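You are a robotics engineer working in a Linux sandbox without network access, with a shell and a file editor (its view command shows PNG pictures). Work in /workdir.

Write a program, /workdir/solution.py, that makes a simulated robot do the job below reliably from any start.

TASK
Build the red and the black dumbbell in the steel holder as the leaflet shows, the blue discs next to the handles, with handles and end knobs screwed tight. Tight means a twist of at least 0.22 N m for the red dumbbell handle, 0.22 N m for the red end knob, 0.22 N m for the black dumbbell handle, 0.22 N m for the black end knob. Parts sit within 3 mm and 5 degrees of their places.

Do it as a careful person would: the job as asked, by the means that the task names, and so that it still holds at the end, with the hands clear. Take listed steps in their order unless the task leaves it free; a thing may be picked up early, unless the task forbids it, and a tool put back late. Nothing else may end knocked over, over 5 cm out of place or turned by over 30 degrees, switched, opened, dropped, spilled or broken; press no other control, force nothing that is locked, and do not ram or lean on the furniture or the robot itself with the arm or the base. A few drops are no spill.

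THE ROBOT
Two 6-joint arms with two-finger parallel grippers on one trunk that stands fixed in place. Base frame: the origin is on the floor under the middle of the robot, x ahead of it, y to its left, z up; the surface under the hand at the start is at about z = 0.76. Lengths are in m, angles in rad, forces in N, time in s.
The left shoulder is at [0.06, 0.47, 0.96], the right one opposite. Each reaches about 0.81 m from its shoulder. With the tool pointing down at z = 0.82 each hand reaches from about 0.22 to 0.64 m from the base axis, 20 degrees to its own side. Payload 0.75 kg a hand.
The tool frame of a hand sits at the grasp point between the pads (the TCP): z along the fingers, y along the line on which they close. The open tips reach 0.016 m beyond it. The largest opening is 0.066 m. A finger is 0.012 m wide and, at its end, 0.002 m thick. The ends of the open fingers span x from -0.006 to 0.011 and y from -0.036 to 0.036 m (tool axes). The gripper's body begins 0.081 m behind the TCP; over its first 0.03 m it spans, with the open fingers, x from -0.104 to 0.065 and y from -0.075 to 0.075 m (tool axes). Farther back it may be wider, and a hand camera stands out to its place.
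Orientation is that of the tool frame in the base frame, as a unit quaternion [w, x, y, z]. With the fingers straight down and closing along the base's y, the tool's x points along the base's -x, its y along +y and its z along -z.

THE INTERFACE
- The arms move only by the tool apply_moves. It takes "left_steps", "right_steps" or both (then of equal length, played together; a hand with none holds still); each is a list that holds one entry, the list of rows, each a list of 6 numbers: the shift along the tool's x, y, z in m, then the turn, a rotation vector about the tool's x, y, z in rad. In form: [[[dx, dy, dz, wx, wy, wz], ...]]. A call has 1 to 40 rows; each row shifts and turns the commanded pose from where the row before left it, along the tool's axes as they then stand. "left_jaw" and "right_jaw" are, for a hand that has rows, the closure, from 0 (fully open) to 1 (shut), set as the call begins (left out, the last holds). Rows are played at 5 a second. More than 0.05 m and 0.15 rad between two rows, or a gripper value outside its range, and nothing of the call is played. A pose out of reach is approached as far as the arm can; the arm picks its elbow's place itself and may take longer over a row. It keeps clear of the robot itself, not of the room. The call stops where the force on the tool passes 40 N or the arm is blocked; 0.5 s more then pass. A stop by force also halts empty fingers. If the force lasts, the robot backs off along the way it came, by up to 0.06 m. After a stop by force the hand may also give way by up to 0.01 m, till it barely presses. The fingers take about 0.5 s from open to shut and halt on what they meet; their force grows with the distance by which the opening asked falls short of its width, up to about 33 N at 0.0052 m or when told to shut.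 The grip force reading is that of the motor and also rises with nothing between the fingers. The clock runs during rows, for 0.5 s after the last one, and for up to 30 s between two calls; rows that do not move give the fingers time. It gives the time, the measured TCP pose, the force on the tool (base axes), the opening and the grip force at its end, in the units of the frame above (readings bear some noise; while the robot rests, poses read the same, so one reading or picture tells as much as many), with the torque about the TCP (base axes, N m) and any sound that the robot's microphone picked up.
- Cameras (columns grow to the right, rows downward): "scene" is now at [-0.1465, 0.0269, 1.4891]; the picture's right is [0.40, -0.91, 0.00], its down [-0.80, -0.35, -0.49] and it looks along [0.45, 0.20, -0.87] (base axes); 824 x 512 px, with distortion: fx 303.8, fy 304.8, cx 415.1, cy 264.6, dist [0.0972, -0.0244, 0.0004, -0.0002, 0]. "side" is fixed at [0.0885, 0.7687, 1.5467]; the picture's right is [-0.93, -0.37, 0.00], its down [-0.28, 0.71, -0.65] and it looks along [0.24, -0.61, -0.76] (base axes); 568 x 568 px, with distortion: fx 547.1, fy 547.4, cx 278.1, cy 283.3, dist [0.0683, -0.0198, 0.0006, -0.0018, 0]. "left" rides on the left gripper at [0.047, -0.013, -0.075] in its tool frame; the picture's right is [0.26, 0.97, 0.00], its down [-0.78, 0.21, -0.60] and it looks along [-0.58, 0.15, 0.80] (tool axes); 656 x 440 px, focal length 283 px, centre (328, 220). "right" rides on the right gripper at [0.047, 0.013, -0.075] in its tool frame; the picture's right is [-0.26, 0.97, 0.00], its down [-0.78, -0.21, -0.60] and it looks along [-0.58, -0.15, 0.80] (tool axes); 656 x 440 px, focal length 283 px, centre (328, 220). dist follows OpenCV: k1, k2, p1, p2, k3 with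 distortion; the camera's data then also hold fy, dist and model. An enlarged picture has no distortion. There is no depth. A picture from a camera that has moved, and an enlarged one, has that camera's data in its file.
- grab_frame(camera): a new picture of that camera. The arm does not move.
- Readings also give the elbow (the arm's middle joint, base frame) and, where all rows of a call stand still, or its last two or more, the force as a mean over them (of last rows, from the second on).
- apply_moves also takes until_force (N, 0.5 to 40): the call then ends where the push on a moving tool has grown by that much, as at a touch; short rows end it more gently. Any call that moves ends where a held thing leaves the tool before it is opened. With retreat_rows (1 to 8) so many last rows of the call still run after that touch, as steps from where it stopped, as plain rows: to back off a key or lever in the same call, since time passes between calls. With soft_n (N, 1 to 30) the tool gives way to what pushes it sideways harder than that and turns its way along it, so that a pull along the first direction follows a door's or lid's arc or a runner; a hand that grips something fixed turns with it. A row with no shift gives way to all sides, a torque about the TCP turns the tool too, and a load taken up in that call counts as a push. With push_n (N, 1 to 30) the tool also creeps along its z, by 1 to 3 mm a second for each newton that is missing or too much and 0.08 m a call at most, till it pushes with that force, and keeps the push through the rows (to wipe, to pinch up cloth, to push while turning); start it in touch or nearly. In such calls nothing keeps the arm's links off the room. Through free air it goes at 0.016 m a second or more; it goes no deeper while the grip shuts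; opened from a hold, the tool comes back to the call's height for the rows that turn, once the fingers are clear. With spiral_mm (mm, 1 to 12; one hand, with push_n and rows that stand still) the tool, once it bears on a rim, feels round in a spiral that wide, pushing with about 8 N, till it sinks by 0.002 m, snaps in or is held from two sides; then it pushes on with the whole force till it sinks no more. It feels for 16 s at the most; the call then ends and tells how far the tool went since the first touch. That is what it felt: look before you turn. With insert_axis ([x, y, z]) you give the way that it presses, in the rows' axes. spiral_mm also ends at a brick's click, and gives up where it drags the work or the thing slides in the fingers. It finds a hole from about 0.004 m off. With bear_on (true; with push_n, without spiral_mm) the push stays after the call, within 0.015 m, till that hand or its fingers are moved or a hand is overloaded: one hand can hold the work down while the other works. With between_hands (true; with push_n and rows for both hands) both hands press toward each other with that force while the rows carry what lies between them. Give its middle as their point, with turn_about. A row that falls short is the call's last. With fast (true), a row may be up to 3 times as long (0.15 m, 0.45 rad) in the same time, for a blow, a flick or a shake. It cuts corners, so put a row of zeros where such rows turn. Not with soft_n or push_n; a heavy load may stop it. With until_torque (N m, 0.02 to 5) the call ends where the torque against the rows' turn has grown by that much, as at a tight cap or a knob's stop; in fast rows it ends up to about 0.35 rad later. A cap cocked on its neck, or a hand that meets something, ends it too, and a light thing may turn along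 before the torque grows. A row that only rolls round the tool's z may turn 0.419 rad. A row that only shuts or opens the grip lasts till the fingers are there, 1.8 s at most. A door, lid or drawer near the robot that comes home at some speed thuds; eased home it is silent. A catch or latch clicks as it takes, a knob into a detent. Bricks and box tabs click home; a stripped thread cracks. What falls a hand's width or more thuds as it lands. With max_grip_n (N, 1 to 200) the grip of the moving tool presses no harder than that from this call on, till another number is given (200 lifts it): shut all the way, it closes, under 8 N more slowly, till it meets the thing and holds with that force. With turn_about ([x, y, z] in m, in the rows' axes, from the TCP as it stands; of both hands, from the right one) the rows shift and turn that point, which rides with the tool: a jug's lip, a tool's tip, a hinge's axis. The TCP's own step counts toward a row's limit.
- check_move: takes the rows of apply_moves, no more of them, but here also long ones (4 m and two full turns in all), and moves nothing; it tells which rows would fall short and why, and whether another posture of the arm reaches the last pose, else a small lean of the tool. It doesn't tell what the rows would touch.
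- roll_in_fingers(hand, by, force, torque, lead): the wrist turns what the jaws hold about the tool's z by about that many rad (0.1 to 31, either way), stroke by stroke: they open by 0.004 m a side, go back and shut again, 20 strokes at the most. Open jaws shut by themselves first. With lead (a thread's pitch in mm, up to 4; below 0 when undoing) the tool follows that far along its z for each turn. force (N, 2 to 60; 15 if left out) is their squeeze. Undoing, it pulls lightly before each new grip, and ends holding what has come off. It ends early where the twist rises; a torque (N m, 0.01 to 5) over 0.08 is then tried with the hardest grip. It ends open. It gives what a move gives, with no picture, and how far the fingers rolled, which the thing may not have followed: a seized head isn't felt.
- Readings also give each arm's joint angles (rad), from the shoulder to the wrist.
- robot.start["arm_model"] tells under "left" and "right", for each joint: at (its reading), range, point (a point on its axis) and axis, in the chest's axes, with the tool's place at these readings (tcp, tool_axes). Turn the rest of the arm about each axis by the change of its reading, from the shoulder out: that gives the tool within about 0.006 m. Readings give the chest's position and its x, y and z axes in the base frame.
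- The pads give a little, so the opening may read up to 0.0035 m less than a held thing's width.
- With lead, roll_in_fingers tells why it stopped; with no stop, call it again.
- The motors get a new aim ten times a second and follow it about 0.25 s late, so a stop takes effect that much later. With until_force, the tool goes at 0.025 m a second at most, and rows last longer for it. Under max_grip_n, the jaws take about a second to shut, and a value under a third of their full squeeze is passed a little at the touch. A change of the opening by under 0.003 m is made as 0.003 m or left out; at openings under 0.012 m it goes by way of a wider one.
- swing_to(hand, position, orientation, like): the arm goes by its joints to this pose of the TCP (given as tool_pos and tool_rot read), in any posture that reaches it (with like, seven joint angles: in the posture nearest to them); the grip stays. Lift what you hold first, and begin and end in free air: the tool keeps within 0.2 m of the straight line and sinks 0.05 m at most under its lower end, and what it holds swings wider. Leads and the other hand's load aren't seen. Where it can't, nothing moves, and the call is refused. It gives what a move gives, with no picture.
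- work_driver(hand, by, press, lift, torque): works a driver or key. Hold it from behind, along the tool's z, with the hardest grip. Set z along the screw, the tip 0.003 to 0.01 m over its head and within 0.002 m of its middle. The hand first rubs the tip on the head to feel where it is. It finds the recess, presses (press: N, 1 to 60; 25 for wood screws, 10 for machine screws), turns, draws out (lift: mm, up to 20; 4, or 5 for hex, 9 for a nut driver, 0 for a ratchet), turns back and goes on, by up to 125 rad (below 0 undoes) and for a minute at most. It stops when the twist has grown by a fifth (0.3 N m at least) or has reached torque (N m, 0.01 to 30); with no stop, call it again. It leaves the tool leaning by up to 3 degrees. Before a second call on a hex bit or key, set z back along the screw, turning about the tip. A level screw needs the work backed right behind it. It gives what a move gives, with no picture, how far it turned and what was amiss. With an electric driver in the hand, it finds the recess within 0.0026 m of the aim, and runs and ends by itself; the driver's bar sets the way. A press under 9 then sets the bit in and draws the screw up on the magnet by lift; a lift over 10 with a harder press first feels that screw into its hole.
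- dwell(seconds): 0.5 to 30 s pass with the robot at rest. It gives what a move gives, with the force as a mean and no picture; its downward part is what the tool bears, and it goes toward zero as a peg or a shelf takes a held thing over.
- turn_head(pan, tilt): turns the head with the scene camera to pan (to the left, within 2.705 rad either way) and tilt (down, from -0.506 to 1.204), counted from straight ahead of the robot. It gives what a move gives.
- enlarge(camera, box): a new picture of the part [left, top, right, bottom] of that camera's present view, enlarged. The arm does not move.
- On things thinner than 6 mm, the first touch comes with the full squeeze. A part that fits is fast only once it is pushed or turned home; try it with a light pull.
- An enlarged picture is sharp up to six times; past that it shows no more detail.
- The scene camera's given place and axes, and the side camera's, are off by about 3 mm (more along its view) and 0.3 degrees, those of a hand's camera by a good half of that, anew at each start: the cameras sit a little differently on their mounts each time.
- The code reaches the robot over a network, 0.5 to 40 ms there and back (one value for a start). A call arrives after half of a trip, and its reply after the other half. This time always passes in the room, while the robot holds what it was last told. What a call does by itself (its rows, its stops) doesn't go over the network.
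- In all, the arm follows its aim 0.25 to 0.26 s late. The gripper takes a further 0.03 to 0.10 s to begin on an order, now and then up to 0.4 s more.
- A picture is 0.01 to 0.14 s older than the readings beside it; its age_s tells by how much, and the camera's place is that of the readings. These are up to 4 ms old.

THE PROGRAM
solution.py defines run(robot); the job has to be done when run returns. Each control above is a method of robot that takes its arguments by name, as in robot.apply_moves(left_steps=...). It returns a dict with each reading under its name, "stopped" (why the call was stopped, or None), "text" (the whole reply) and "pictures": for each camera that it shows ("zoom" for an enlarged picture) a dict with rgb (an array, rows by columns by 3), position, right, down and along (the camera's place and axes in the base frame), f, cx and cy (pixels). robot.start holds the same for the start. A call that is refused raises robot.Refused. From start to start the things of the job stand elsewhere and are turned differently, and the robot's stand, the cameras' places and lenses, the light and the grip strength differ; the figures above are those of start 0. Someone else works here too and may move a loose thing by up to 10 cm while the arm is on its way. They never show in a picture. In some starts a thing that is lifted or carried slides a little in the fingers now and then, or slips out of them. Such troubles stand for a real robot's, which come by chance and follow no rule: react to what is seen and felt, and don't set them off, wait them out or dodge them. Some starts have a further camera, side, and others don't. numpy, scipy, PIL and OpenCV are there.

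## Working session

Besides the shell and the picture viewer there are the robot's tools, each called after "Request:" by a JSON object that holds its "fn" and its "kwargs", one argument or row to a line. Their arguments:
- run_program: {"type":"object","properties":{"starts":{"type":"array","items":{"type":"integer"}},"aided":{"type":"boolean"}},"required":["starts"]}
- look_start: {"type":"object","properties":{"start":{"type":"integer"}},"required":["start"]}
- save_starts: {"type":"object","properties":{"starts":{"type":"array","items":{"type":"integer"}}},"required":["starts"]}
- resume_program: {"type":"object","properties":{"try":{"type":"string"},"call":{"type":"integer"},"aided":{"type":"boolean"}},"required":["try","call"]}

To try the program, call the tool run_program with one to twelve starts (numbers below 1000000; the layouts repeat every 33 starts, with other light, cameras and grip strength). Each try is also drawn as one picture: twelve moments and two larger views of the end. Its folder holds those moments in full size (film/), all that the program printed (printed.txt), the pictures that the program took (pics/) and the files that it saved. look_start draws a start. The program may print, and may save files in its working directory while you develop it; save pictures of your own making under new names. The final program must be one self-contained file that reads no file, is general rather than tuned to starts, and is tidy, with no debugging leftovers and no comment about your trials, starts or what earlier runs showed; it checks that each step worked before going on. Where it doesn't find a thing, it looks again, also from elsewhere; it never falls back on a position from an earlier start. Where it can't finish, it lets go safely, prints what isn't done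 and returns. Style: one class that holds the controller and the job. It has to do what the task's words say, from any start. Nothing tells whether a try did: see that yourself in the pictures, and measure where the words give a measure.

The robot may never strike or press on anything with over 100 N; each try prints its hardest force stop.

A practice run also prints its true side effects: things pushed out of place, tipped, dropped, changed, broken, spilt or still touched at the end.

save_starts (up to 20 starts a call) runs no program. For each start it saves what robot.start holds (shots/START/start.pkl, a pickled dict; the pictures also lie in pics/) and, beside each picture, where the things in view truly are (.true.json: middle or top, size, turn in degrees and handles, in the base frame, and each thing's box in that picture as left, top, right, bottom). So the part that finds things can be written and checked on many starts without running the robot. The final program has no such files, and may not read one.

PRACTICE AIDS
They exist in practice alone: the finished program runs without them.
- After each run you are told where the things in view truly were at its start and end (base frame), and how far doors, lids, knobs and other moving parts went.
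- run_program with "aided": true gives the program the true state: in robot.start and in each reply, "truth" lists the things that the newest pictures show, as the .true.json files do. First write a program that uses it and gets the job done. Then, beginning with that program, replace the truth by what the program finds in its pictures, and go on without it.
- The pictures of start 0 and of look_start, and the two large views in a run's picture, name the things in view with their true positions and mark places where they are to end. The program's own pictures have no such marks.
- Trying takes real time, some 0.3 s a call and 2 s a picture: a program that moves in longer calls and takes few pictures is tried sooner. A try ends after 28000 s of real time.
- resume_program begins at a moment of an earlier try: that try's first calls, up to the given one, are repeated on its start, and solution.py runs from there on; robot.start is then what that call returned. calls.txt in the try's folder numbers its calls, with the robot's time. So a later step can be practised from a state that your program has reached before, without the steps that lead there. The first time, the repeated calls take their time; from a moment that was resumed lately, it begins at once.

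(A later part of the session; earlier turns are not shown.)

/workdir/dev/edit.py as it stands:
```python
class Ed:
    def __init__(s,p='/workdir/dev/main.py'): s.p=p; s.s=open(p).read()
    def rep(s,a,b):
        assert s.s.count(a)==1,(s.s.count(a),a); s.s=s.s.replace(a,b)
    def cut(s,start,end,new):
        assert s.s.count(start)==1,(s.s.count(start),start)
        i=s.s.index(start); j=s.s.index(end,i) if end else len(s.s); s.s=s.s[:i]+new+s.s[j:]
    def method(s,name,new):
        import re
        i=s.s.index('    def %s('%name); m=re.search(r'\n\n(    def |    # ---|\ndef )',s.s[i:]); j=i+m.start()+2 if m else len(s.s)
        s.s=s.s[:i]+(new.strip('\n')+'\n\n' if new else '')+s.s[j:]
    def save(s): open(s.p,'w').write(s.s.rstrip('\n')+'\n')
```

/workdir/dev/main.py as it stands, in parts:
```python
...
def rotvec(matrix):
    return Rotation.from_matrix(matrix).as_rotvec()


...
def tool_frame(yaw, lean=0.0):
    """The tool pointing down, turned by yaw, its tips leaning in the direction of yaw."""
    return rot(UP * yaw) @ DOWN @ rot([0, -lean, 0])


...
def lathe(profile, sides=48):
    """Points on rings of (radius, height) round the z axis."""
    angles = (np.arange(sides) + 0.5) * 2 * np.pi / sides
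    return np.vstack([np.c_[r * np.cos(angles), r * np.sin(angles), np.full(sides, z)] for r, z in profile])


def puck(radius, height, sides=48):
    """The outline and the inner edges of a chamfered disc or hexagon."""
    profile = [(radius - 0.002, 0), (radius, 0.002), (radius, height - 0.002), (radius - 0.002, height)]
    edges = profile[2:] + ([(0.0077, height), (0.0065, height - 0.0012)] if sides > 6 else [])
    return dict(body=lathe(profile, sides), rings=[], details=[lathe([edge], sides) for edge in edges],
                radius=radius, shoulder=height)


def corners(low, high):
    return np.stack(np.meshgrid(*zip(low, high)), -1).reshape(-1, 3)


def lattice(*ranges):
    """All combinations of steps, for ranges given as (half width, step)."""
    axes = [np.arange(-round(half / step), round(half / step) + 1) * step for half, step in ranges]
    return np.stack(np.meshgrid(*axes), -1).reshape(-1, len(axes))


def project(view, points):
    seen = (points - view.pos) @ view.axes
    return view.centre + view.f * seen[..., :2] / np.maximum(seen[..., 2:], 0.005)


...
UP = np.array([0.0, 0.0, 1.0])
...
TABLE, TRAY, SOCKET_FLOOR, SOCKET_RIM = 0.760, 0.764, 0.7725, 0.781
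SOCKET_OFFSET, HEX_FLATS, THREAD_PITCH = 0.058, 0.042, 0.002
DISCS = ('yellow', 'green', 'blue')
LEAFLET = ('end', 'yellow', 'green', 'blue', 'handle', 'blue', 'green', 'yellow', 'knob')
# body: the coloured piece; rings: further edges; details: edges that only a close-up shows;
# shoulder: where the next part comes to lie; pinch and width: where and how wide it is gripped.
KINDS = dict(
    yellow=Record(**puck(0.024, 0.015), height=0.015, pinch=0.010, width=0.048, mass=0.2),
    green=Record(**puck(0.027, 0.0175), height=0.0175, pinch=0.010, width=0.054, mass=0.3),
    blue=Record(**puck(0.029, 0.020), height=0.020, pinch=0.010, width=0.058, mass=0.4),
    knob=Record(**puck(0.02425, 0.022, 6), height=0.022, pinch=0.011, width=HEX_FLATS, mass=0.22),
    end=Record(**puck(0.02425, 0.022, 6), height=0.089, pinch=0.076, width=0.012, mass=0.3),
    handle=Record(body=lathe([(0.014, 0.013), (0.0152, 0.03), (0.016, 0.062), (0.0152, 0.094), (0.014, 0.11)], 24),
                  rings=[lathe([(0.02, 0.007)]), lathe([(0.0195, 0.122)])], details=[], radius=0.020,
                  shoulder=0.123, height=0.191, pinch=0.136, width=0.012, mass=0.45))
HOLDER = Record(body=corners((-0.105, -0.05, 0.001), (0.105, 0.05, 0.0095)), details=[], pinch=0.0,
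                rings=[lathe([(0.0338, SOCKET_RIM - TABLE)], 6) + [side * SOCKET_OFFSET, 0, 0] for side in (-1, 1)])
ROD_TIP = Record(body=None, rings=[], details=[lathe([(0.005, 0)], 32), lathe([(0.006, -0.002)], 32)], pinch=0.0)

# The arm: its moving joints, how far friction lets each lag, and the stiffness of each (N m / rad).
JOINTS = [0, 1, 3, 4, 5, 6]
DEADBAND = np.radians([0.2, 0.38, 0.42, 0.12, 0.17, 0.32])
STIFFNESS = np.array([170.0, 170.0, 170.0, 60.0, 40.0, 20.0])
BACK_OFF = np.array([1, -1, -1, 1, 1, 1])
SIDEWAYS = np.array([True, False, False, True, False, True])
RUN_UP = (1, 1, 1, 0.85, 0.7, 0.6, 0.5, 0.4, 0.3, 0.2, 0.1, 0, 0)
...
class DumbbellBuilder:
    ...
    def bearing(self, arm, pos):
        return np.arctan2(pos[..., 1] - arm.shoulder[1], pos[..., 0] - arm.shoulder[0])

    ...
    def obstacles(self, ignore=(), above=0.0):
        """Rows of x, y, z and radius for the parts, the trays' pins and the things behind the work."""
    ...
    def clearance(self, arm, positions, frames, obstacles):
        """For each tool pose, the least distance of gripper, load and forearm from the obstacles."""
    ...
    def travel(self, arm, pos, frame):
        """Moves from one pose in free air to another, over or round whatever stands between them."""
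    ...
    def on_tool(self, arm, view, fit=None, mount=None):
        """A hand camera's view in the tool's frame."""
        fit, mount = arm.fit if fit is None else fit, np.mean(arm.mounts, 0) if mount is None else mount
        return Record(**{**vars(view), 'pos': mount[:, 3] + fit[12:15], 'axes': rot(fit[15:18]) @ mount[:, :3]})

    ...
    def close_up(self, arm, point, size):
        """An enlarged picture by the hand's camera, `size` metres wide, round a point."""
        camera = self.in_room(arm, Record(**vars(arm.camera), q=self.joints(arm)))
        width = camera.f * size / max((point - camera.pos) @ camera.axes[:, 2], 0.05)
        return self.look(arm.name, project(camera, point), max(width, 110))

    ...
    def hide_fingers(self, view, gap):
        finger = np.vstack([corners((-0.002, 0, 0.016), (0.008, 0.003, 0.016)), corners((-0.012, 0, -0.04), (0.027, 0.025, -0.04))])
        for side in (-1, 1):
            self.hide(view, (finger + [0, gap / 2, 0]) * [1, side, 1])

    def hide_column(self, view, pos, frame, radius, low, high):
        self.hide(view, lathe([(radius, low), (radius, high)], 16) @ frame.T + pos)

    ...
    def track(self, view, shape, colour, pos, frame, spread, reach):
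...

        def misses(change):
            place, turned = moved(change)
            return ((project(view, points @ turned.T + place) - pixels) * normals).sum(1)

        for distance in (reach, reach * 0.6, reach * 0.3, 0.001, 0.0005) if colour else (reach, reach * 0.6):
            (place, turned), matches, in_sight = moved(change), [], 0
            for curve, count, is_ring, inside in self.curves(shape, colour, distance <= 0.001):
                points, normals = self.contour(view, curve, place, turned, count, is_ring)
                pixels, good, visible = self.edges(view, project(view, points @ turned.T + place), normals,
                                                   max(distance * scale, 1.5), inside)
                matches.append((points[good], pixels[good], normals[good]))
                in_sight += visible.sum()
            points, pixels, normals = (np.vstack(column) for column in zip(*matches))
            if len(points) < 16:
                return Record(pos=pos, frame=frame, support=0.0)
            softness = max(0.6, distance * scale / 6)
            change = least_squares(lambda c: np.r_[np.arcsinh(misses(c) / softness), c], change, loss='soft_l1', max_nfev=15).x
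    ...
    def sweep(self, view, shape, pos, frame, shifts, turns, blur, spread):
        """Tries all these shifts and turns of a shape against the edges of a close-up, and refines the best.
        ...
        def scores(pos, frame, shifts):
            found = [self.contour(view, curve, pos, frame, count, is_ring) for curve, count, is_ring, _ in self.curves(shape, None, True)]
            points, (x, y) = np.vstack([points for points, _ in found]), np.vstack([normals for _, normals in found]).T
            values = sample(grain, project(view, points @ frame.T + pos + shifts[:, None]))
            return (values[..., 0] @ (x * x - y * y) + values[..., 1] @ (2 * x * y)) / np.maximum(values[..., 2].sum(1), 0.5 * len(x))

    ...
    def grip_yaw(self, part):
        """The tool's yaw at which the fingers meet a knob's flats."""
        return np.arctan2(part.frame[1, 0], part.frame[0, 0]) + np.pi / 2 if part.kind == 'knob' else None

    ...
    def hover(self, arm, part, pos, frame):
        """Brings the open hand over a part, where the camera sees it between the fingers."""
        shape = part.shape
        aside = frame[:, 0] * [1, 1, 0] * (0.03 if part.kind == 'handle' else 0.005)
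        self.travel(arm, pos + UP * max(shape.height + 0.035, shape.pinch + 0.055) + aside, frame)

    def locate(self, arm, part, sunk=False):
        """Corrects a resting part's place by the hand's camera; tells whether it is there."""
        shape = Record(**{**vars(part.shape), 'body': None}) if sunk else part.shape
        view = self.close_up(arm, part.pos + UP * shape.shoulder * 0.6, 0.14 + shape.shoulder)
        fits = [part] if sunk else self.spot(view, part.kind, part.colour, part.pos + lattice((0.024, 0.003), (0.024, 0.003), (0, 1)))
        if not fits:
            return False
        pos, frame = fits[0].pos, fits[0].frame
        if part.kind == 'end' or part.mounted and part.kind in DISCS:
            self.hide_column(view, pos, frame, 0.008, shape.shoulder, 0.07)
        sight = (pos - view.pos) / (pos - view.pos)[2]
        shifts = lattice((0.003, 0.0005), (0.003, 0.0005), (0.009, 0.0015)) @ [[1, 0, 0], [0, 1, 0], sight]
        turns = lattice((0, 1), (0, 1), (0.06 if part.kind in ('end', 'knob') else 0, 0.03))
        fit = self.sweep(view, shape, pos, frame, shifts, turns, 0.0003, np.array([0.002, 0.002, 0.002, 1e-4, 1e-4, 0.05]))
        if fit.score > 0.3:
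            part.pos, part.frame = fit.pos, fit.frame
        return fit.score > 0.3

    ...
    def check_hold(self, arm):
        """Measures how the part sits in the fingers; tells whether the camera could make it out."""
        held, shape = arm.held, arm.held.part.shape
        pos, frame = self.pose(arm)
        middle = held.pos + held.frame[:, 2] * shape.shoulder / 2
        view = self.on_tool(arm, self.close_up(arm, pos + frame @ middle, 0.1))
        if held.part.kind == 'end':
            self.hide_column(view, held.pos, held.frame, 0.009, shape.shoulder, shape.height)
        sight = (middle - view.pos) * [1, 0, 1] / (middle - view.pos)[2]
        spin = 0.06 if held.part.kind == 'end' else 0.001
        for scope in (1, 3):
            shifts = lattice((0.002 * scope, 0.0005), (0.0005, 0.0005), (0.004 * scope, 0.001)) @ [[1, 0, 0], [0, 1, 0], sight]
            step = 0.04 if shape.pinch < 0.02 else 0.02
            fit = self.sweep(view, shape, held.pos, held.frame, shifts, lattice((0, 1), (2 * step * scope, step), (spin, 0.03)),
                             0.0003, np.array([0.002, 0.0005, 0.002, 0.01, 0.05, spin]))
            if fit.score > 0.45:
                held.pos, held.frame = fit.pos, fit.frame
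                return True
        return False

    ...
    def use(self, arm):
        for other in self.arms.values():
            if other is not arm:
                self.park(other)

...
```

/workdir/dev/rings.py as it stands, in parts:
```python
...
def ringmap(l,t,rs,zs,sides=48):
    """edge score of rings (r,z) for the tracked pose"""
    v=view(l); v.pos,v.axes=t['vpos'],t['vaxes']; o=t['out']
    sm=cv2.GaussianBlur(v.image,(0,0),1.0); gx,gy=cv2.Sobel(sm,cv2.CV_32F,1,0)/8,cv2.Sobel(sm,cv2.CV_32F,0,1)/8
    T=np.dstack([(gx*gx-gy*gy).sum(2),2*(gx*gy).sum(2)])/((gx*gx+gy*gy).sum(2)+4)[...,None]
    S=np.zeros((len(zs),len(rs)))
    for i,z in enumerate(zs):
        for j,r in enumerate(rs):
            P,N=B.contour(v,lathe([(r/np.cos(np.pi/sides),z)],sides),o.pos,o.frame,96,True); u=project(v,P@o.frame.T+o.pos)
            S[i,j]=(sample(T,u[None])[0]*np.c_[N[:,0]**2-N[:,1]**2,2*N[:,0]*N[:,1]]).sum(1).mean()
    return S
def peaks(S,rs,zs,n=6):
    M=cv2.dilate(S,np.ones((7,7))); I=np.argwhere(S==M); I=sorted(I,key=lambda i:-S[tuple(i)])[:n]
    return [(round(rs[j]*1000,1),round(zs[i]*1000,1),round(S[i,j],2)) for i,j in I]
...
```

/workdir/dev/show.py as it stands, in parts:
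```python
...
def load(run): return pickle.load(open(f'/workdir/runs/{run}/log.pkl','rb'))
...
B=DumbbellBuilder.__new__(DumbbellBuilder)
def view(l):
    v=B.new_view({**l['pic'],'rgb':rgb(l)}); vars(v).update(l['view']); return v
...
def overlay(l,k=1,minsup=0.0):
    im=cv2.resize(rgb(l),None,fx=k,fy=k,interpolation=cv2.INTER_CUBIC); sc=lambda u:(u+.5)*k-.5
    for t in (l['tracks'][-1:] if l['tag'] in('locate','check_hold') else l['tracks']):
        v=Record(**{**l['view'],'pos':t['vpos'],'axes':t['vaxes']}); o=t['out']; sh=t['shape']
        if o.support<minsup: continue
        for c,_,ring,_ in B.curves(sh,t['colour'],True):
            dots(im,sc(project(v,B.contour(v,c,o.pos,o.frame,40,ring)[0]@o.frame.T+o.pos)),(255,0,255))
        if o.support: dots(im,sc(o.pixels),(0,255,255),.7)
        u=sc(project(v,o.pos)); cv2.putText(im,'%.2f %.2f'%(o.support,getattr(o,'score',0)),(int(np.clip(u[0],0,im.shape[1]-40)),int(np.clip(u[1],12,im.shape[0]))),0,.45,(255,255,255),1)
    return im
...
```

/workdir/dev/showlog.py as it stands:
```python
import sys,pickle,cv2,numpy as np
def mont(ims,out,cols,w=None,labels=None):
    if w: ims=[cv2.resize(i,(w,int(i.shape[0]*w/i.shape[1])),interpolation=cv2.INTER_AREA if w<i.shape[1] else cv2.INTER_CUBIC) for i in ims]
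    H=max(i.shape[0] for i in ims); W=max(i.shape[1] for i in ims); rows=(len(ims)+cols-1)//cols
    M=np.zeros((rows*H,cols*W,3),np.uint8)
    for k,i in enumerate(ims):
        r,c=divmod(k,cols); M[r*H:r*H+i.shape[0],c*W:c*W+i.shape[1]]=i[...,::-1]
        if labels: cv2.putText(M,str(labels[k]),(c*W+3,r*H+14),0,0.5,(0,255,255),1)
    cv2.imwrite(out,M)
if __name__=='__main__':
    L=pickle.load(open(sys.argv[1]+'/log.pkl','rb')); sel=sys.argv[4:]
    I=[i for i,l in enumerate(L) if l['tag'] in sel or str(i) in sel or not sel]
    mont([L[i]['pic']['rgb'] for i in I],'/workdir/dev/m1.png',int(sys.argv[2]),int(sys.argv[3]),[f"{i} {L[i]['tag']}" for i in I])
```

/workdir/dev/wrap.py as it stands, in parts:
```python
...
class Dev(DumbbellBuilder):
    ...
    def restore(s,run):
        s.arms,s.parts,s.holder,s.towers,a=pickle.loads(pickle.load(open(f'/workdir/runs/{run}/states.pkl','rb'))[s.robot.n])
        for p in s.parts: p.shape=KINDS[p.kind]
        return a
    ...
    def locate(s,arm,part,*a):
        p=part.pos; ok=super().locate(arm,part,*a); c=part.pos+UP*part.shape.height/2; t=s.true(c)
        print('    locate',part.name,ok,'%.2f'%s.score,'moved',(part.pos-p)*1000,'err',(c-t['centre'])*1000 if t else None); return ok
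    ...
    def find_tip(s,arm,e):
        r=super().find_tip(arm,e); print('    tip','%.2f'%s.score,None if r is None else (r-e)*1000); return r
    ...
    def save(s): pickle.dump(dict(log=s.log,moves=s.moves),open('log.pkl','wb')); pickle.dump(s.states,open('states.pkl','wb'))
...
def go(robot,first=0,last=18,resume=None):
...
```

View /workdir/dev/m1.png

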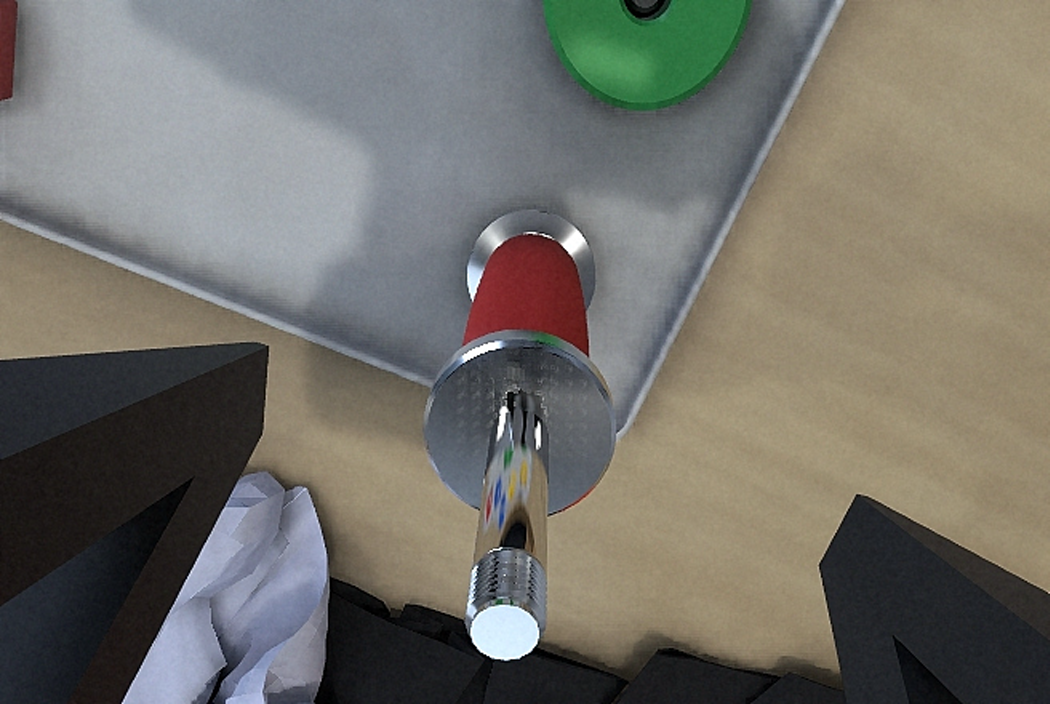

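```bash
cd /workdir && cat > dev/t1.py <<'E'
import sys; sys.path.insert(0,'/workdir/dev')
from rings import *
L=load('023_start0')['log']; l=L[-1]; v=view(l)
t=[t for t in l['truth'] if 'handle' in t['name']][0]; print(t)
c=np.array(t['centre'])-UP*.0955
sh=Record(body=None,rings=[],details=[lathe([(.005,.191)]),lathe([(.02,.121)]),lathe([(.02,.004)])],pinch=.136)
sight=(c-v.pos)/(c-v.pos)[2]
f=B.sweep(v,sh,c,np.eye(3),lattice((.006,.0005),(.006,.0005),(.004,.001)),np.zeros((1,3)),.0004,np.array([.002,.002,.002,.01,.01,1e-4]))
print(f.score,(f.pos-c)*1000,np.degrees(rotvec(f.frame)))
T=dict(vpos=v.pos,vaxes=v.axes,out=f)
for a in ((.003,.008,.183,.195),(.016,.023,.110,.128),(.011,.023,-.004,.016)):
    rs,zs=np.arange(a[0],a[1],.0001),np.arange(a[2],a[3],.0002)
    print([tuple(map(float,p)) for p in peaks(ringmap(l,T,rs,zs),rs,zs)])
E
python3 dev/t1.py; ls runs/012_start0/pics runs/015_start0/pics | head -40
```

```text
{'name': 'red dumbbell handle', 'centre': [0.437, 0.538, 0.86], 'size': [0.04, 0.04, 0.191], 'yaw': -87.0, 'tilt': 0, 'foot_top_z': [0.764, 0.955]}
0.7277215741040194 [ 0.92  0.18 -1.14] [-0.04 -0.15  0.  ]
[(4.8, 191.0, 0.98), (6.0, 189.0, 0.47), (3.0, 193.6, 0.38), (6.4, 185.6, 0.19), (6.3, 183.4, 0.15), (4.8, 183.2, 0.14)]
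[(20.1, 121.8, 0.68), (19.1, 123.8, 0.65), (20.5, 119.0, 0.63), (19.5, 113.2, 0.42), (17.3, 127.8, 0.26), (22.1, 114.6, 0.18)]
[(14.5, 12.4, 0.61), (20.5, 7.0, 0.57), (20.2, 3.4, 0.57), (15.3, 15.8, 0.56), (20.3, -3.0, 0.51), (22.0, -4.0, 0.49)]
runs/012_start0/pics:
000_left.json
000_left.png
000_right.json
000_right.png
000_scene.json
000_scene.png
000_side.json
000_side.png
013_left.json
013_left.png
027_left.json
027_left.png
038_left.json
038_left.png
045_left.json
045_left.png
048_left.json
048_left.png
051_left.json
051_left.png
062_left.json
062_left.png
070_left.json
070_left.png
073_left.json
073_left.png
076_left.json
076_left.png
087_left.json
087_left.png
097_left.json
097_left.png
100_left.json
100_left.png
103_left.json
103_left.png
115_left.json
115_left.png
117_left.json
```

```bash
cd /workdir && cat > solution.py <<'E'
import sys; sys.path.insert(0,'/workdir/dev')
from wrap import *
def run(robot):
    b=Dev(robot,0,311); b.restore('023_start0')
    try:
        arm=b.arms['left']
        h=[p for p in b.parts if p.name=='red handle'][0]
        # camera beside the handle, looking nearly level
        bear=b.bearing(arm,h.pos)
        frame=tool_frame(bear,0.55)
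        for z,size in ((0.125,0.06),(0.19,0.03),(0.01,0.06)):
            tgt=h.pos+UP*z
            ax=frame@np.array([-0.58,0.15,0.8])
            pos=h.pos+UP*0.12-ax*0.16-frame@np.array([0.047,-0.013,-0.075])
            if z==0.125:
                print(pos,b.clearance(arm,pos[None],frame[None],b.obstacles())); b.travel(arm,pos,frame)
            b.close_up(arm,tgt,size)
        k=[p for p in b.parts if p.name=='red knob'][0]
        b.hover(arm,k,k.pos,tool_frame(b.grip_yaw(k))); print(b.locate(arm,k))
        arm=b.arms['right']; b.use(arm)
        k=[p for p in b.parts if p.name=='black knob'][0]
        b.hover(arm,k,k.pos,tool_frame(b.bearing(arm,k.pos))); print(b.locate(arm,k))
        k=[p for p in b.parts if p.name=='black handle'][0]
        b.hover(arm,k,k.pos,tool_frame(b.bearing(arm,k.pos))); print(b.locate(arm,k))
    finally: b.save()
E
```

```text
(no output)
```

Request:
{"fn": "resume_program", "kwargs": {
  "try": "023_start0",
  "call": 311,
  "aided": true
}}

```text
start 0: the program ran to its end; ended at 715 s after 11 calls; force stops 0; side effects: none; picture: runs/024_start0/film.png
truly, at the start (base frame, m): steel dumbbell holder middle [0.366, 0.149, 0.77], turned 8.0 degrees; red dumbbell end middle [0.441, 0.45, 0.809], turned -87.0 degrees; small weight disc middle [0.277, 0.53, 0.771], turned -87.0 degrees; middle weight disc middle [0.365, -0.115, 0.773], turned -90.0 degrees; large weight disc middle [0.365, 0.358, 0.774], turned -87.0 degrees; large weight disc middle [0.285, -0.027, 0.774], turned -90.0 degrees; middle weight disc middle [0.285, -0.203, 0.773], turned -90.0 degrees; small weight disc middle [0.281, 0.442, 0.771], turned -87.0 degrees; black dumbbell end middle [0.445, -0.115, 0.809], turned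 -90.0 degrees; small weight disc middle [0.365, -0.203, 0.771], turned -90.0 degrees; middle weight disc middle [0.361, 0.446, 0.773], turned -87.0 degrees; large weight disc middle [0.285, 0.354, 0.774], turned -87.0 degrees; large weight disc middle [0.285, -0.115, 0.774], turned -90.0 degrees; middle weight disc middle [0.357, 0.534, 0.773], turned -87.0 degrees; small weight disc middle [0.365, -0.027, 0.771], turned -90.0 degrees; red dumbbell handle middle [0.437, 0.538, 0.86], turned -87.0 degrees
truly, at the end (base frame, m): steel dumbbell holder middle [0.366, 0.149, 0.77], turned 8.0 degrees; red dumbbell end middle [0.424, 0.157, 0.817], turned -52.0 degrees; small weight disc middle [0.424, 0.157, 0.801], turned -145.0 degrees; middle weight disc middle [0.365, -0.115, 0.773], turned -90.0 degrees; large weight disc middle [0.423, 0.157, 0.837], turned -108.0 degrees; large weight disc middle [0.285, -0.027, 0.774], turned -90.0 degrees; middle weight disc middle [0.308, 0.141, 0.818], turned -64.0 degrees; small weight disc middle [0.281, 0.442, 0.771], turned -87.0 degrees; black dumbbell end middle [0.308, 0.141, 0.817], turned -112.0 degrees; small weight disc middle [0.365, -0.203, 0.771], turned -90.0 degrees; middle weight disc middle [0.424, 0.157, 0.818], turned -110.0 degrees; large weight disc middle [0.285, 0.354, 0.774], turned -87.0 degrees; large weight disc middle [0.308, 0.14, 0.837], turned -74.0 degrees; middle weight disc middle [0.357, 0.534, 0.773], turned -87.0 degrees; small weight disc middle [0.308, 0.141, 0.801], turned -100.0 degrees; red dumbbell handle middle [0.437, 0.538, 0.86], turned -87.0 degrees
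[0.37 0.52 0.91] [0.03]
    locate red knob True 0.90 moved [-0.15 -0.08 -0.49] err None
True
    locate black knob True 0.91 moved [ 0.36 -0.36 -0.13] err None
True
    locate black handle False 0.91 moved [0. 0. 0.] err None
False
```

```bash
cd /workdir && python3 dev/show.py 024_start0 3 620
```

```text
(no output)
```

View /workdir/dev/m1.png

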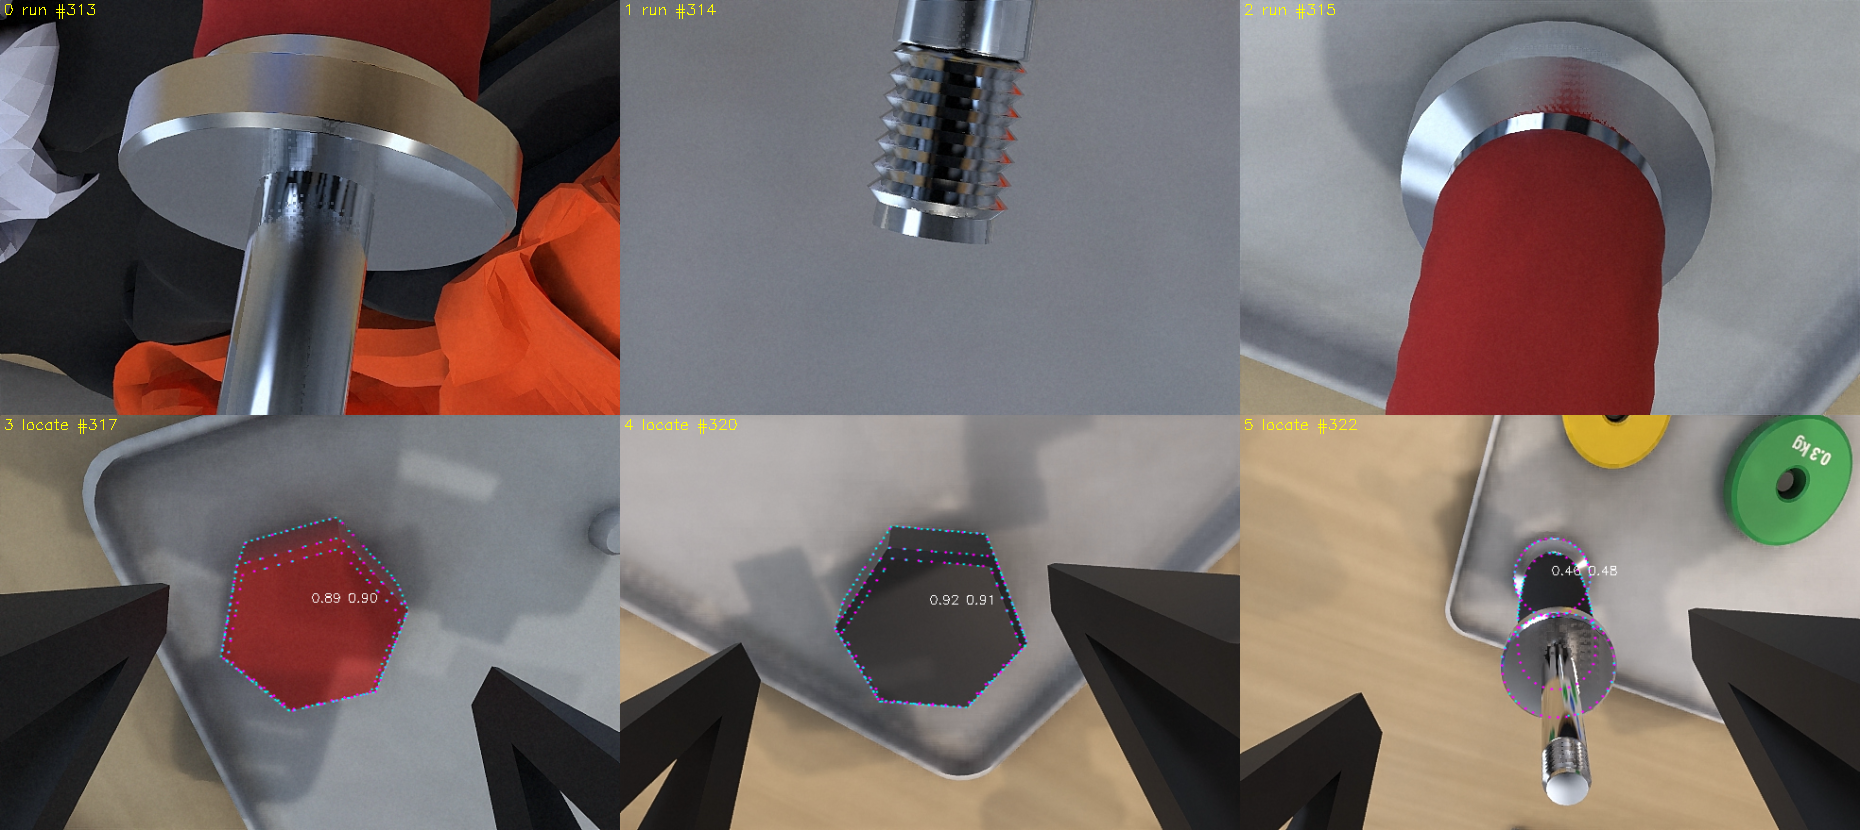

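```bash
cd /workdir && cat > dev/t1.py <<'E'
import sys; sys.path.insert(0,'/workdir/dev')
from rings import *
L=load('024_start0')['log']
c=np.array([.4378,.538,.764])
def peaks2(S,rs,zs,n=5): return [tuple(map(float,p)) for p in peaks(S,rs,zs,n)]
v=view(L[0])
sh=Record(body=None,rings=[],details=[lathe([(.019,.124)]),lathe([(.02,.123)]),lathe([(.02,.117)])],pinch=.12)
f=B.sweep(v,sh,c,np.eye(3),lattice((.004,.0004),(.004,.0004),(.004,.0004)),np.zeros((1,3)),.0002,np.array([.002,.002,.002,.003,.003,1e-4]))
print(f.score,(f.pos-c)*1000,np.degrees(rotvec(f.frame)))
T=dict(vpos=v.pos,vaxes=v.axes,out=f)
for i,a in ((0,(.012,.023,.105,.128)),(1,(.003,.008,.183,.195)),(2,(.011,.023,-.004,.018))):
    rs,zs=np.arange(a[0],a[1],.0001),np.arange(a[2],a[3],.0002)
    print(peaks2(ringmap(L[i],T,rs,zs),rs,zs,7))
sh=Record(body=None,rings=[],details=[lathe([p]) for p in ((.019,.124),(.02,.123),(.02,.117),(.014,.111),(.02,.001),(.02,.007),(.014,.013),(.0048,.191),(.0048,.189),(.006,.188))],pinch=.12)
ims=[]
for l in L[:3]:
    l['tag']='x'; l['tracks']=[dict(vpos=v.pos,vaxes=v.axes,shape=sh,colour=None,out=Record(pos=f.pos,frame=f.frame,support=0))]; ims.append(overlay(l))
mont(ims,'dev/m1.png',3,656)
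E
python3 dev/t1.py
```

```text
0.4355359738400455 [-0.75 -0.05  0.2 ] [ 0.01 -0.02 -0.  ]
[(18.9, 124.0, 0.62), (20.4, 123.2, 0.53), (19.9, 123.0, 0.49), (12.5, 111.2, 0.42), (19.9, 117.0, 0.4), (14.8, 112.6, 0.39), (13.9, 112.0, 0.39)]
[(4.9, 189.4, 0.56), (7.3, 188.4, 0.38), (3.2, 192.0, 0.31), (7.2, 189.2, 0.27), (3.4, 188.8, 0.24), (7.0, 192.2, 0.23), (7.9, 186.6, 0.22)]
[(19.9, 7.4, 0.58), (14.6, 13.4, 0.48), (19.8, 1.4, 0.48), (19.5, -0.2, 0.45), (13.9, 9.4, 0.45), (21.6, 4.0, 0.39), (21.4, 3.0, 0.37)]
```

View /workdir/dev/m1.png

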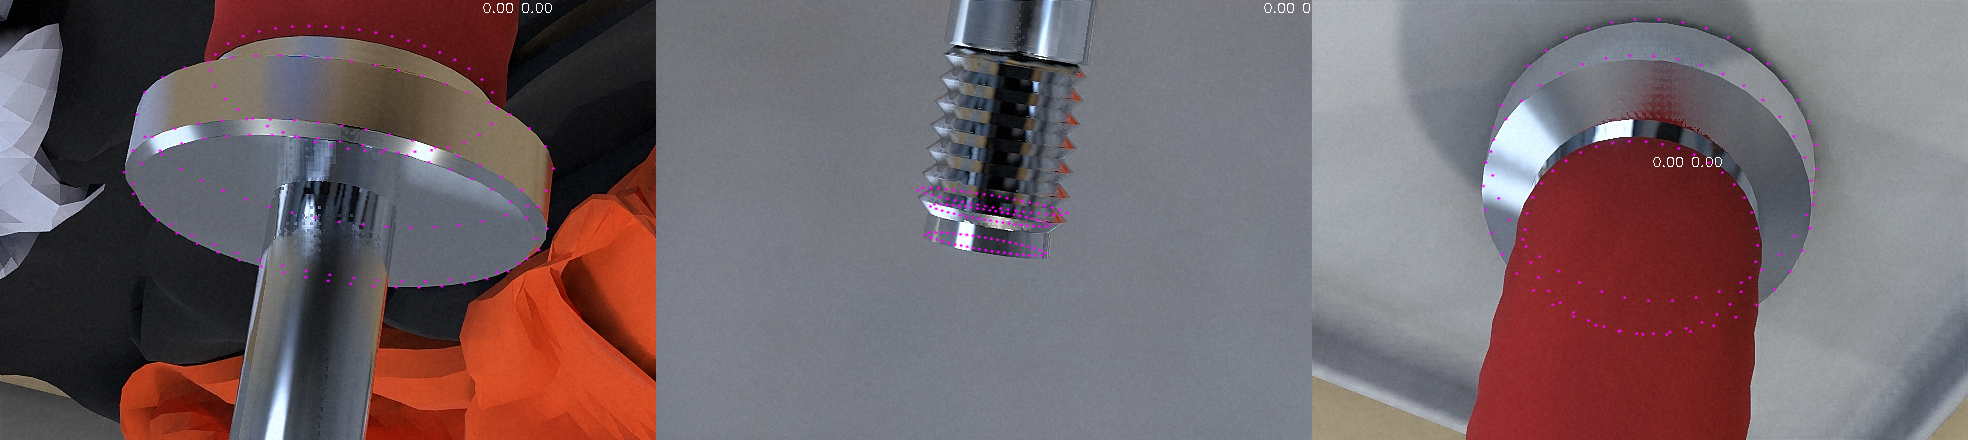

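```bash
cd /workdir && cat > dev/p1.py <<'E'
import sys; sys.path.insert(0,'/workdir/dev')
from edit import Ed
e=Ed()
e.cut('def puck(','def corners(','''def puck(radius, height, sides=48, rod=()):
    """The outline, the inner edges and the profile of a chamfered disc or hexagon."""
    profile = [(radius - 0.002, 0), (radius, 0.002), (radius, height - 0.002), (radius - 0.002, height)]
    edges = profile[2:] + ([(0.0077, height), (0.0065, height - 0.0012)] if sides > 6 else [])
    solid = [(r * np.cos(np.pi / sides), z) for r, z in profile] if rod else []
    return dict(body=lathe(profile, sides), rings=[], details=[lathe([edge], sides) for edge in edges],
                solid=solid + [(r, height + z) for r, z in rod], radius=radius, shoulder=height)


''')
e.cut("# body: the coloured piece","# The arm: its moving",'''# body: the coloured piece; rings: further edges; details: edges that only a close-up shows;
# solid: the profile (radius, height) of what may hide these edges; shoulder: where the next part
# comes to lie; pinch and width: where and how wide it is gripped.
ROD = [(0.006, 0.0001), (0.006, 0.064), (0.0049, 0.065), (0.0049, 0.067)]
GRIP = [(0.014, 0.012), (0.0152, 0.03), (0.016, 0.062), (0.0152, 0.094), (0.014, 0.112)]
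SPINDLE = [(0.02, 0.001), (0.02, 0.007), *GRIP, (0.02, 0.117), (0.02, 0.123), (0.019, 0.124), *((r, z + 0.124) for r, z in ROD)]
KINDS = dict(
    yellow=Record(**puck(0.024, 0.015), height=0.015, pinch=0.010, width=0.048, mass=0.2),
    green=Record(**puck(0.027, 0.0175), height=0.0175, pinch=0.010, width=0.054, mass=0.3),
    blue=Record(**puck(0.029, 0.020), height=0.020, pinch=0.010, width=0.058, mass=0.4),
    knob=Record(**puck(0.02425, 0.022, 6), height=0.022, pinch=0.011, width=HEX_FLATS, mass=0.22),
    end=Record(**puck(0.02425, 0.022, 6, ROD), height=0.089, pinch=0.076, width=0.012, mass=0.3),
    handle=Record(body=lathe(GRIP, 24), rings=[lathe([SPINDLE[i]]) for i in (1, 8)],
                  details=[lathe([SPINDLE[i]]) for i in (0, 7, 9, -1)], solid=SPINDLE, radius=0.020,
                  shoulder=0.124, height=0.191, pinch=0.136, width=0.012, mass=0.45))
HOLDER = Record(body=corners((-0.105, -0.05, 0.001), (0.105, 0.05, 0.0095)), details=[], solid=[], pinch=0.0,
                rings=[lathe([(0.0338, SOCKET_RIM - TABLE)], 6) + [side * SOCKET_OFFSET, 0, 0] for side in (-1, 1)])
ROD_TIP = Record(body=None, rings=[], details=[lathe([(r, z - 0.067)], 32) for r, z in ROD[1:]],
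                 solid=[(r, z - 0.067) for r, z in ROD], pinch=0.0)

''')
e.method('contour','''
    def contour(self, view, shape, points, pos, frame, count, is_ring):
        """Evenly spread points on a ring or on a body's outline, with their outward normals in the picture.

        Those that the shape itself hides are left out."""
        pixels = project(view, points @ frame.T + pos)
        first = np.arange(len(points)) if is_ring else cv2.convexHull(pixels.astype(np.float32), returnPoints=False)[:, 0]
        second = np.roll(first, -1)
        sides = pixels[second] - pixels[first]
        lengths = norm(sides, axis=1) + 1e-9
        normals = sides[:, ::-1] * [1, -1] / lengths[:, None]
        normals *= np.sign(((pixels[first] - pixels.mean(0)) * normals).sum(1))[:, None]
        ends = np.cumsum(lengths)
        marks = (np.arange(count) + 0.5) / count * ends[-1]
        side = np.searchsorted(ends, marks)
        share = ((ends[side] - marks) / lengths[side])[:, None]
        points, normals = points[first[side]] * share + points[second[side]] * (1 - share), normals[side]
        if not shape.solid:
            return points, normals
        sight = (view.pos - pos) @ frame - points
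        rays = points[:, None] + sight[:, None] / norm(sight, axis=1)[:, None, None] * np.linspace(0.03, 0.44, 60)[:, None] ** 2
        radii, heights = np.transpose(shape.solid)
        seen = (norm(rays[..., :2], axis=2) > np.interp(rays[..., 2], heights, radii, 0, 0) - 0.0003).all(1)
        return points[seen], normals[seen]
''')
e.rep("self.contour(view, curve, place, turned, count, is_ring)\n","self.contour(view, shape, curve, place, turned, count, is_ring)\n                if len(points) == 0:\n                    continue\n")
e.rep("self.contour(view, curve, pos, frame, count, is_ring) for","self.contour(view, shape, curve, pos, frame, count, is_ring) for")
e.rep("""        if part.kind == 'end' or part.mounted and part.kind in DISCS:""","""        if part.mounted and part.kind in DISCS:""")
e.rep("""        if held.part.kind == 'end':
            self.hide_column(view, held.pos, held.frame, 0.009, shape.shoulder, shape.height)
""","")
e.save()
E
python3 dev/p1.py; sed -i 's/B.contour(v,c,o.pos/B.contour(v,sh,c,o.pos/' dev/show.py; sed -i 's/B.contour(v,lathe/B.contour(v,Record(solid=[]),lathe/' dev/rings.py
cat > dev/t1.py <<'E'
import sys,time; sys.path.insert(0,'/workdir/dev')
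from show import *
from wrap import Dev
D=Dev.__new__(Dev); ims=[]
def tst(l,kind,colour,pos):
    v=view(l); arm=l['arm']; B.hide_fingers(B.on_tool(arm,v),v.gap)
    l['tracks']=[]; D.log=[l]; D.close_up=lambda *a:v
    part=Record(kind=kind,colour=colour,shape=KINDS[kind],pos=np.array(pos),frame=np.eye(3),mounted=False)
    t=time.time(); ok=DumbbellBuilder.locate(D,arm,part); print(ok,D.score,part.pos*1000,time.time()-t,[round(x['out'].support,2) for x in l['tracks']]); ims.append(overlay(l))
tst(load('023_start0')['log'][-1],'handle','red',[.44,.53,.764])
tst(load('024_start0')['log'][-1],'handle','black',[.445,-.2,.764])
L=load('023_start0')['log']
l=[l for l in L if l['tag']=='locate'][0]; tst(l,'end','red',[.44,.45,.764])
for l in [l for l in L if l['tag']=='find_tip'][::2]:
    v=view(l); arm=l['arm']; B.hide_fingers(B.on_tool(arm,v),v.gap); e=l['tracks'][0]['pos']; l['tracks']=[]; D.log=[l]; D.close_up=lambda *a:v
    D.find_tip(arm,e); ims.append(overlay(l))
mont(ims,'dev/m1.png',3,620)
E
python3 dev/t1.py
```

```text
True 0.8449456920066826 [436.97 537.96 764.02] 0.2514183521270752 [np.float64(0.88), np.float64(0.89), np.float64(0.9), np.float64(0.89), np.float64(0.81)]
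True 0.8198842129551536 [ 445.87 -203.72  765.02] 0.24377036094665527 [np.float64(0.34), np.float64(0.33), np.float64(0.77), np.float64(0.75), np.float64(0.8)]
True 0.9348103653867232 [442.24 449.82 763.14] 0.24959468841552734 [np.float64(0.72), np.float64(0.59), np.float64(0.97)]
    tip 0.74 [-0.03 -0.02  0.46]
    tip 0.66 [ 0.17 -0.   -0.  ]
    tip 0.61 [ 0.18 -0.01  0.03]
```

View /workdir/dev/m1.png

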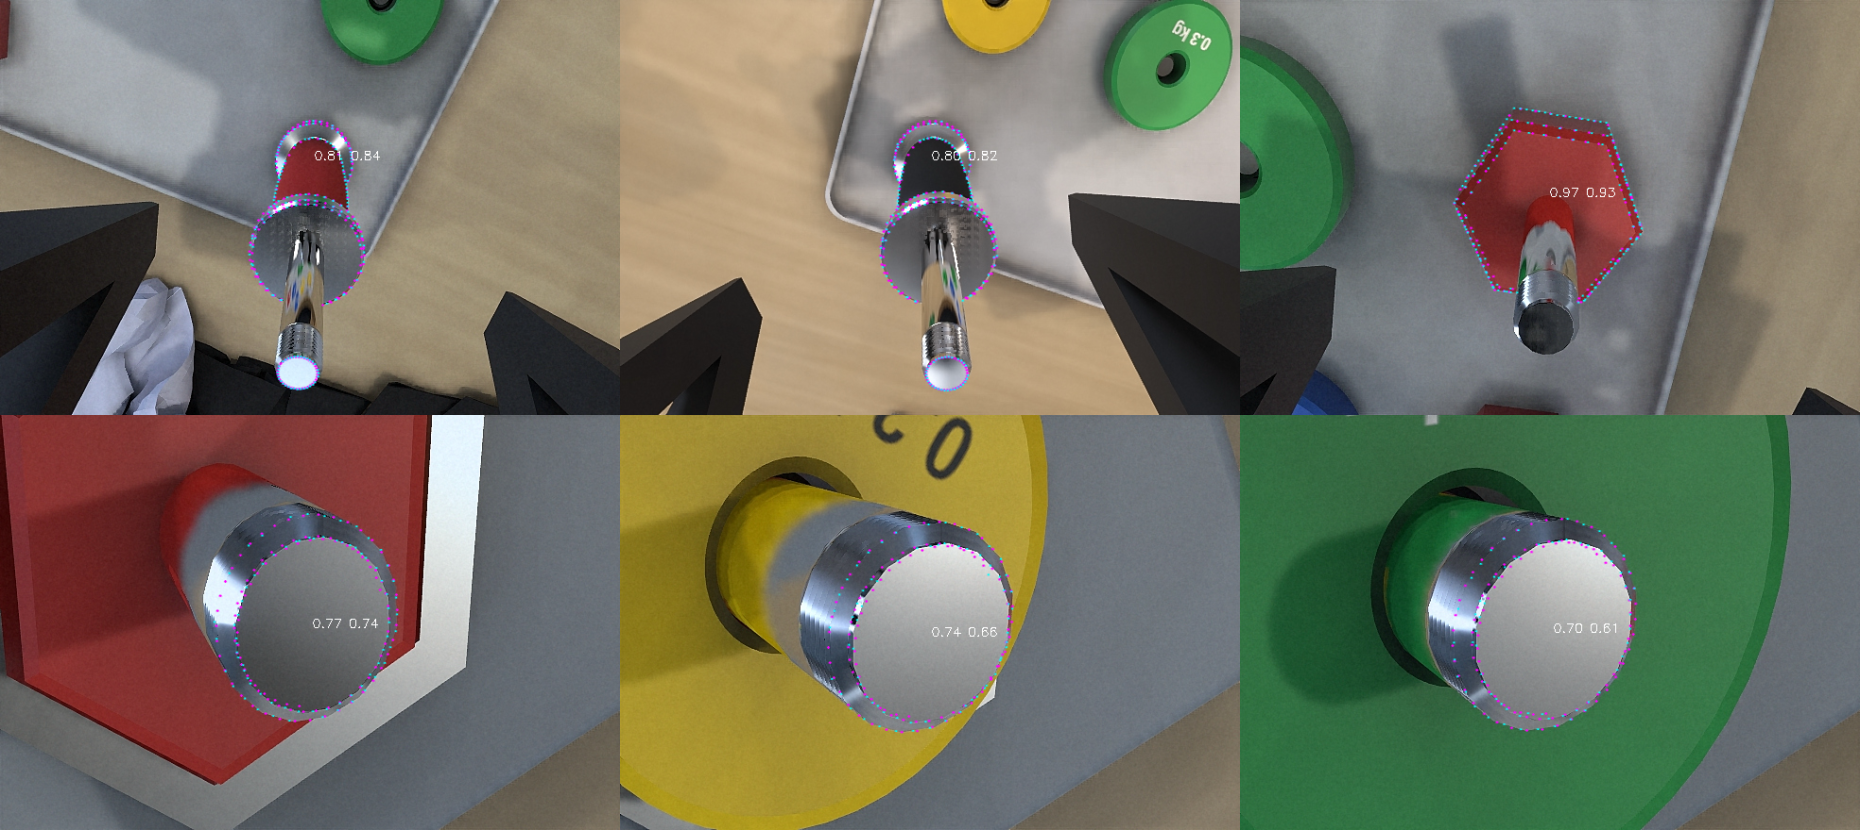

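```bash
cd /workdir && python3 - <<'E'
import sys; sys.path.insert(0,'dev')
from rings import *
L=load('023_start0')['log']
for l in [l for l in L if l['tag']=='find_tip']:
    t=l['tracks'][-1]; rs,zs=np.arange(.004,.007,.00005),np.arange(-.012,.002,.0002)
    print([tuple(map(float,p)) for p in peaks(ringmap(l,t,rs,zs),rs,zs,4)])
E
```

```text
[(4.9, 0.2, 0.9), (6.1, -3.4, 0.64), (6.6, -7.2, 0.5), (6.1, -11.6, 0.45)]
[(4.9, 0.2, 0.88), (5.9, -2.4, 0.63), (6.1, -11.4, 0.43), (6.3, -9.8, 0.39)]
[(4.9, 0.2, 0.83), (5.9, -2.6, 0.65), (6.1, -12.0, 0.35), (6.5, -4.8, 0.35)]
[(4.9, 0.4, 0.87), (5.9, -2.2, 0.71), (6.1, -4.4, 0.52), (6.1, -12.0, 0.46)]
[(4.9, 0.4, 0.82), (5.9, -2.2, 0.59), (6.9, -7.0, 0.44), (6.1, -11.8, 0.4)]
[(4.9, 0.4, 0.83), (5.9, -2.2, 0.67), (6.1, -12.0, 0.47), (4.9, -1.2, 0.43)]
```

```bash
cd /workdir && cat > dev/p1.py <<'E'
import sys; sys.path.insert(0,'/workdir/dev')
from edit import Ed
e=Ed()
e.rep("ROD = [(0.006, 0.0001), (0.006, 0.064), (0.0049, 0.065), (0.0049, 0.067)]","ROD = [(0.006, 0.0001), (0.0061, 0.055), (0.0059, 0.0643), (0.0049, 0.065), (0.0049, 0.067)]")
e.rep("details=[lathe([(r, z - 0.067)], 32) for r, z in ROD[1:]],","details=[lathe([ROD[i]], 32) - UP * 0.067 for i in (1, 2, 4)],")
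e.rep("view = self.on_tool(arm, self.close_up(arm, pos + frame @ middle, 0.1))","view = self.on_tool(arm, self.close_up(arm, pos + frame @ middle, 0.09 + 0.4 * shape.shoulder))")
e.save()
E
python3 dev/p1.py; cat > solution.py <<'E'
import sys; sys.path.insert(0,'/workdir/dev')
from wrap import *
def run(robot): go(robot,last=10,resume=('023_start0',0,311))
E
```

```text
(no output)
```

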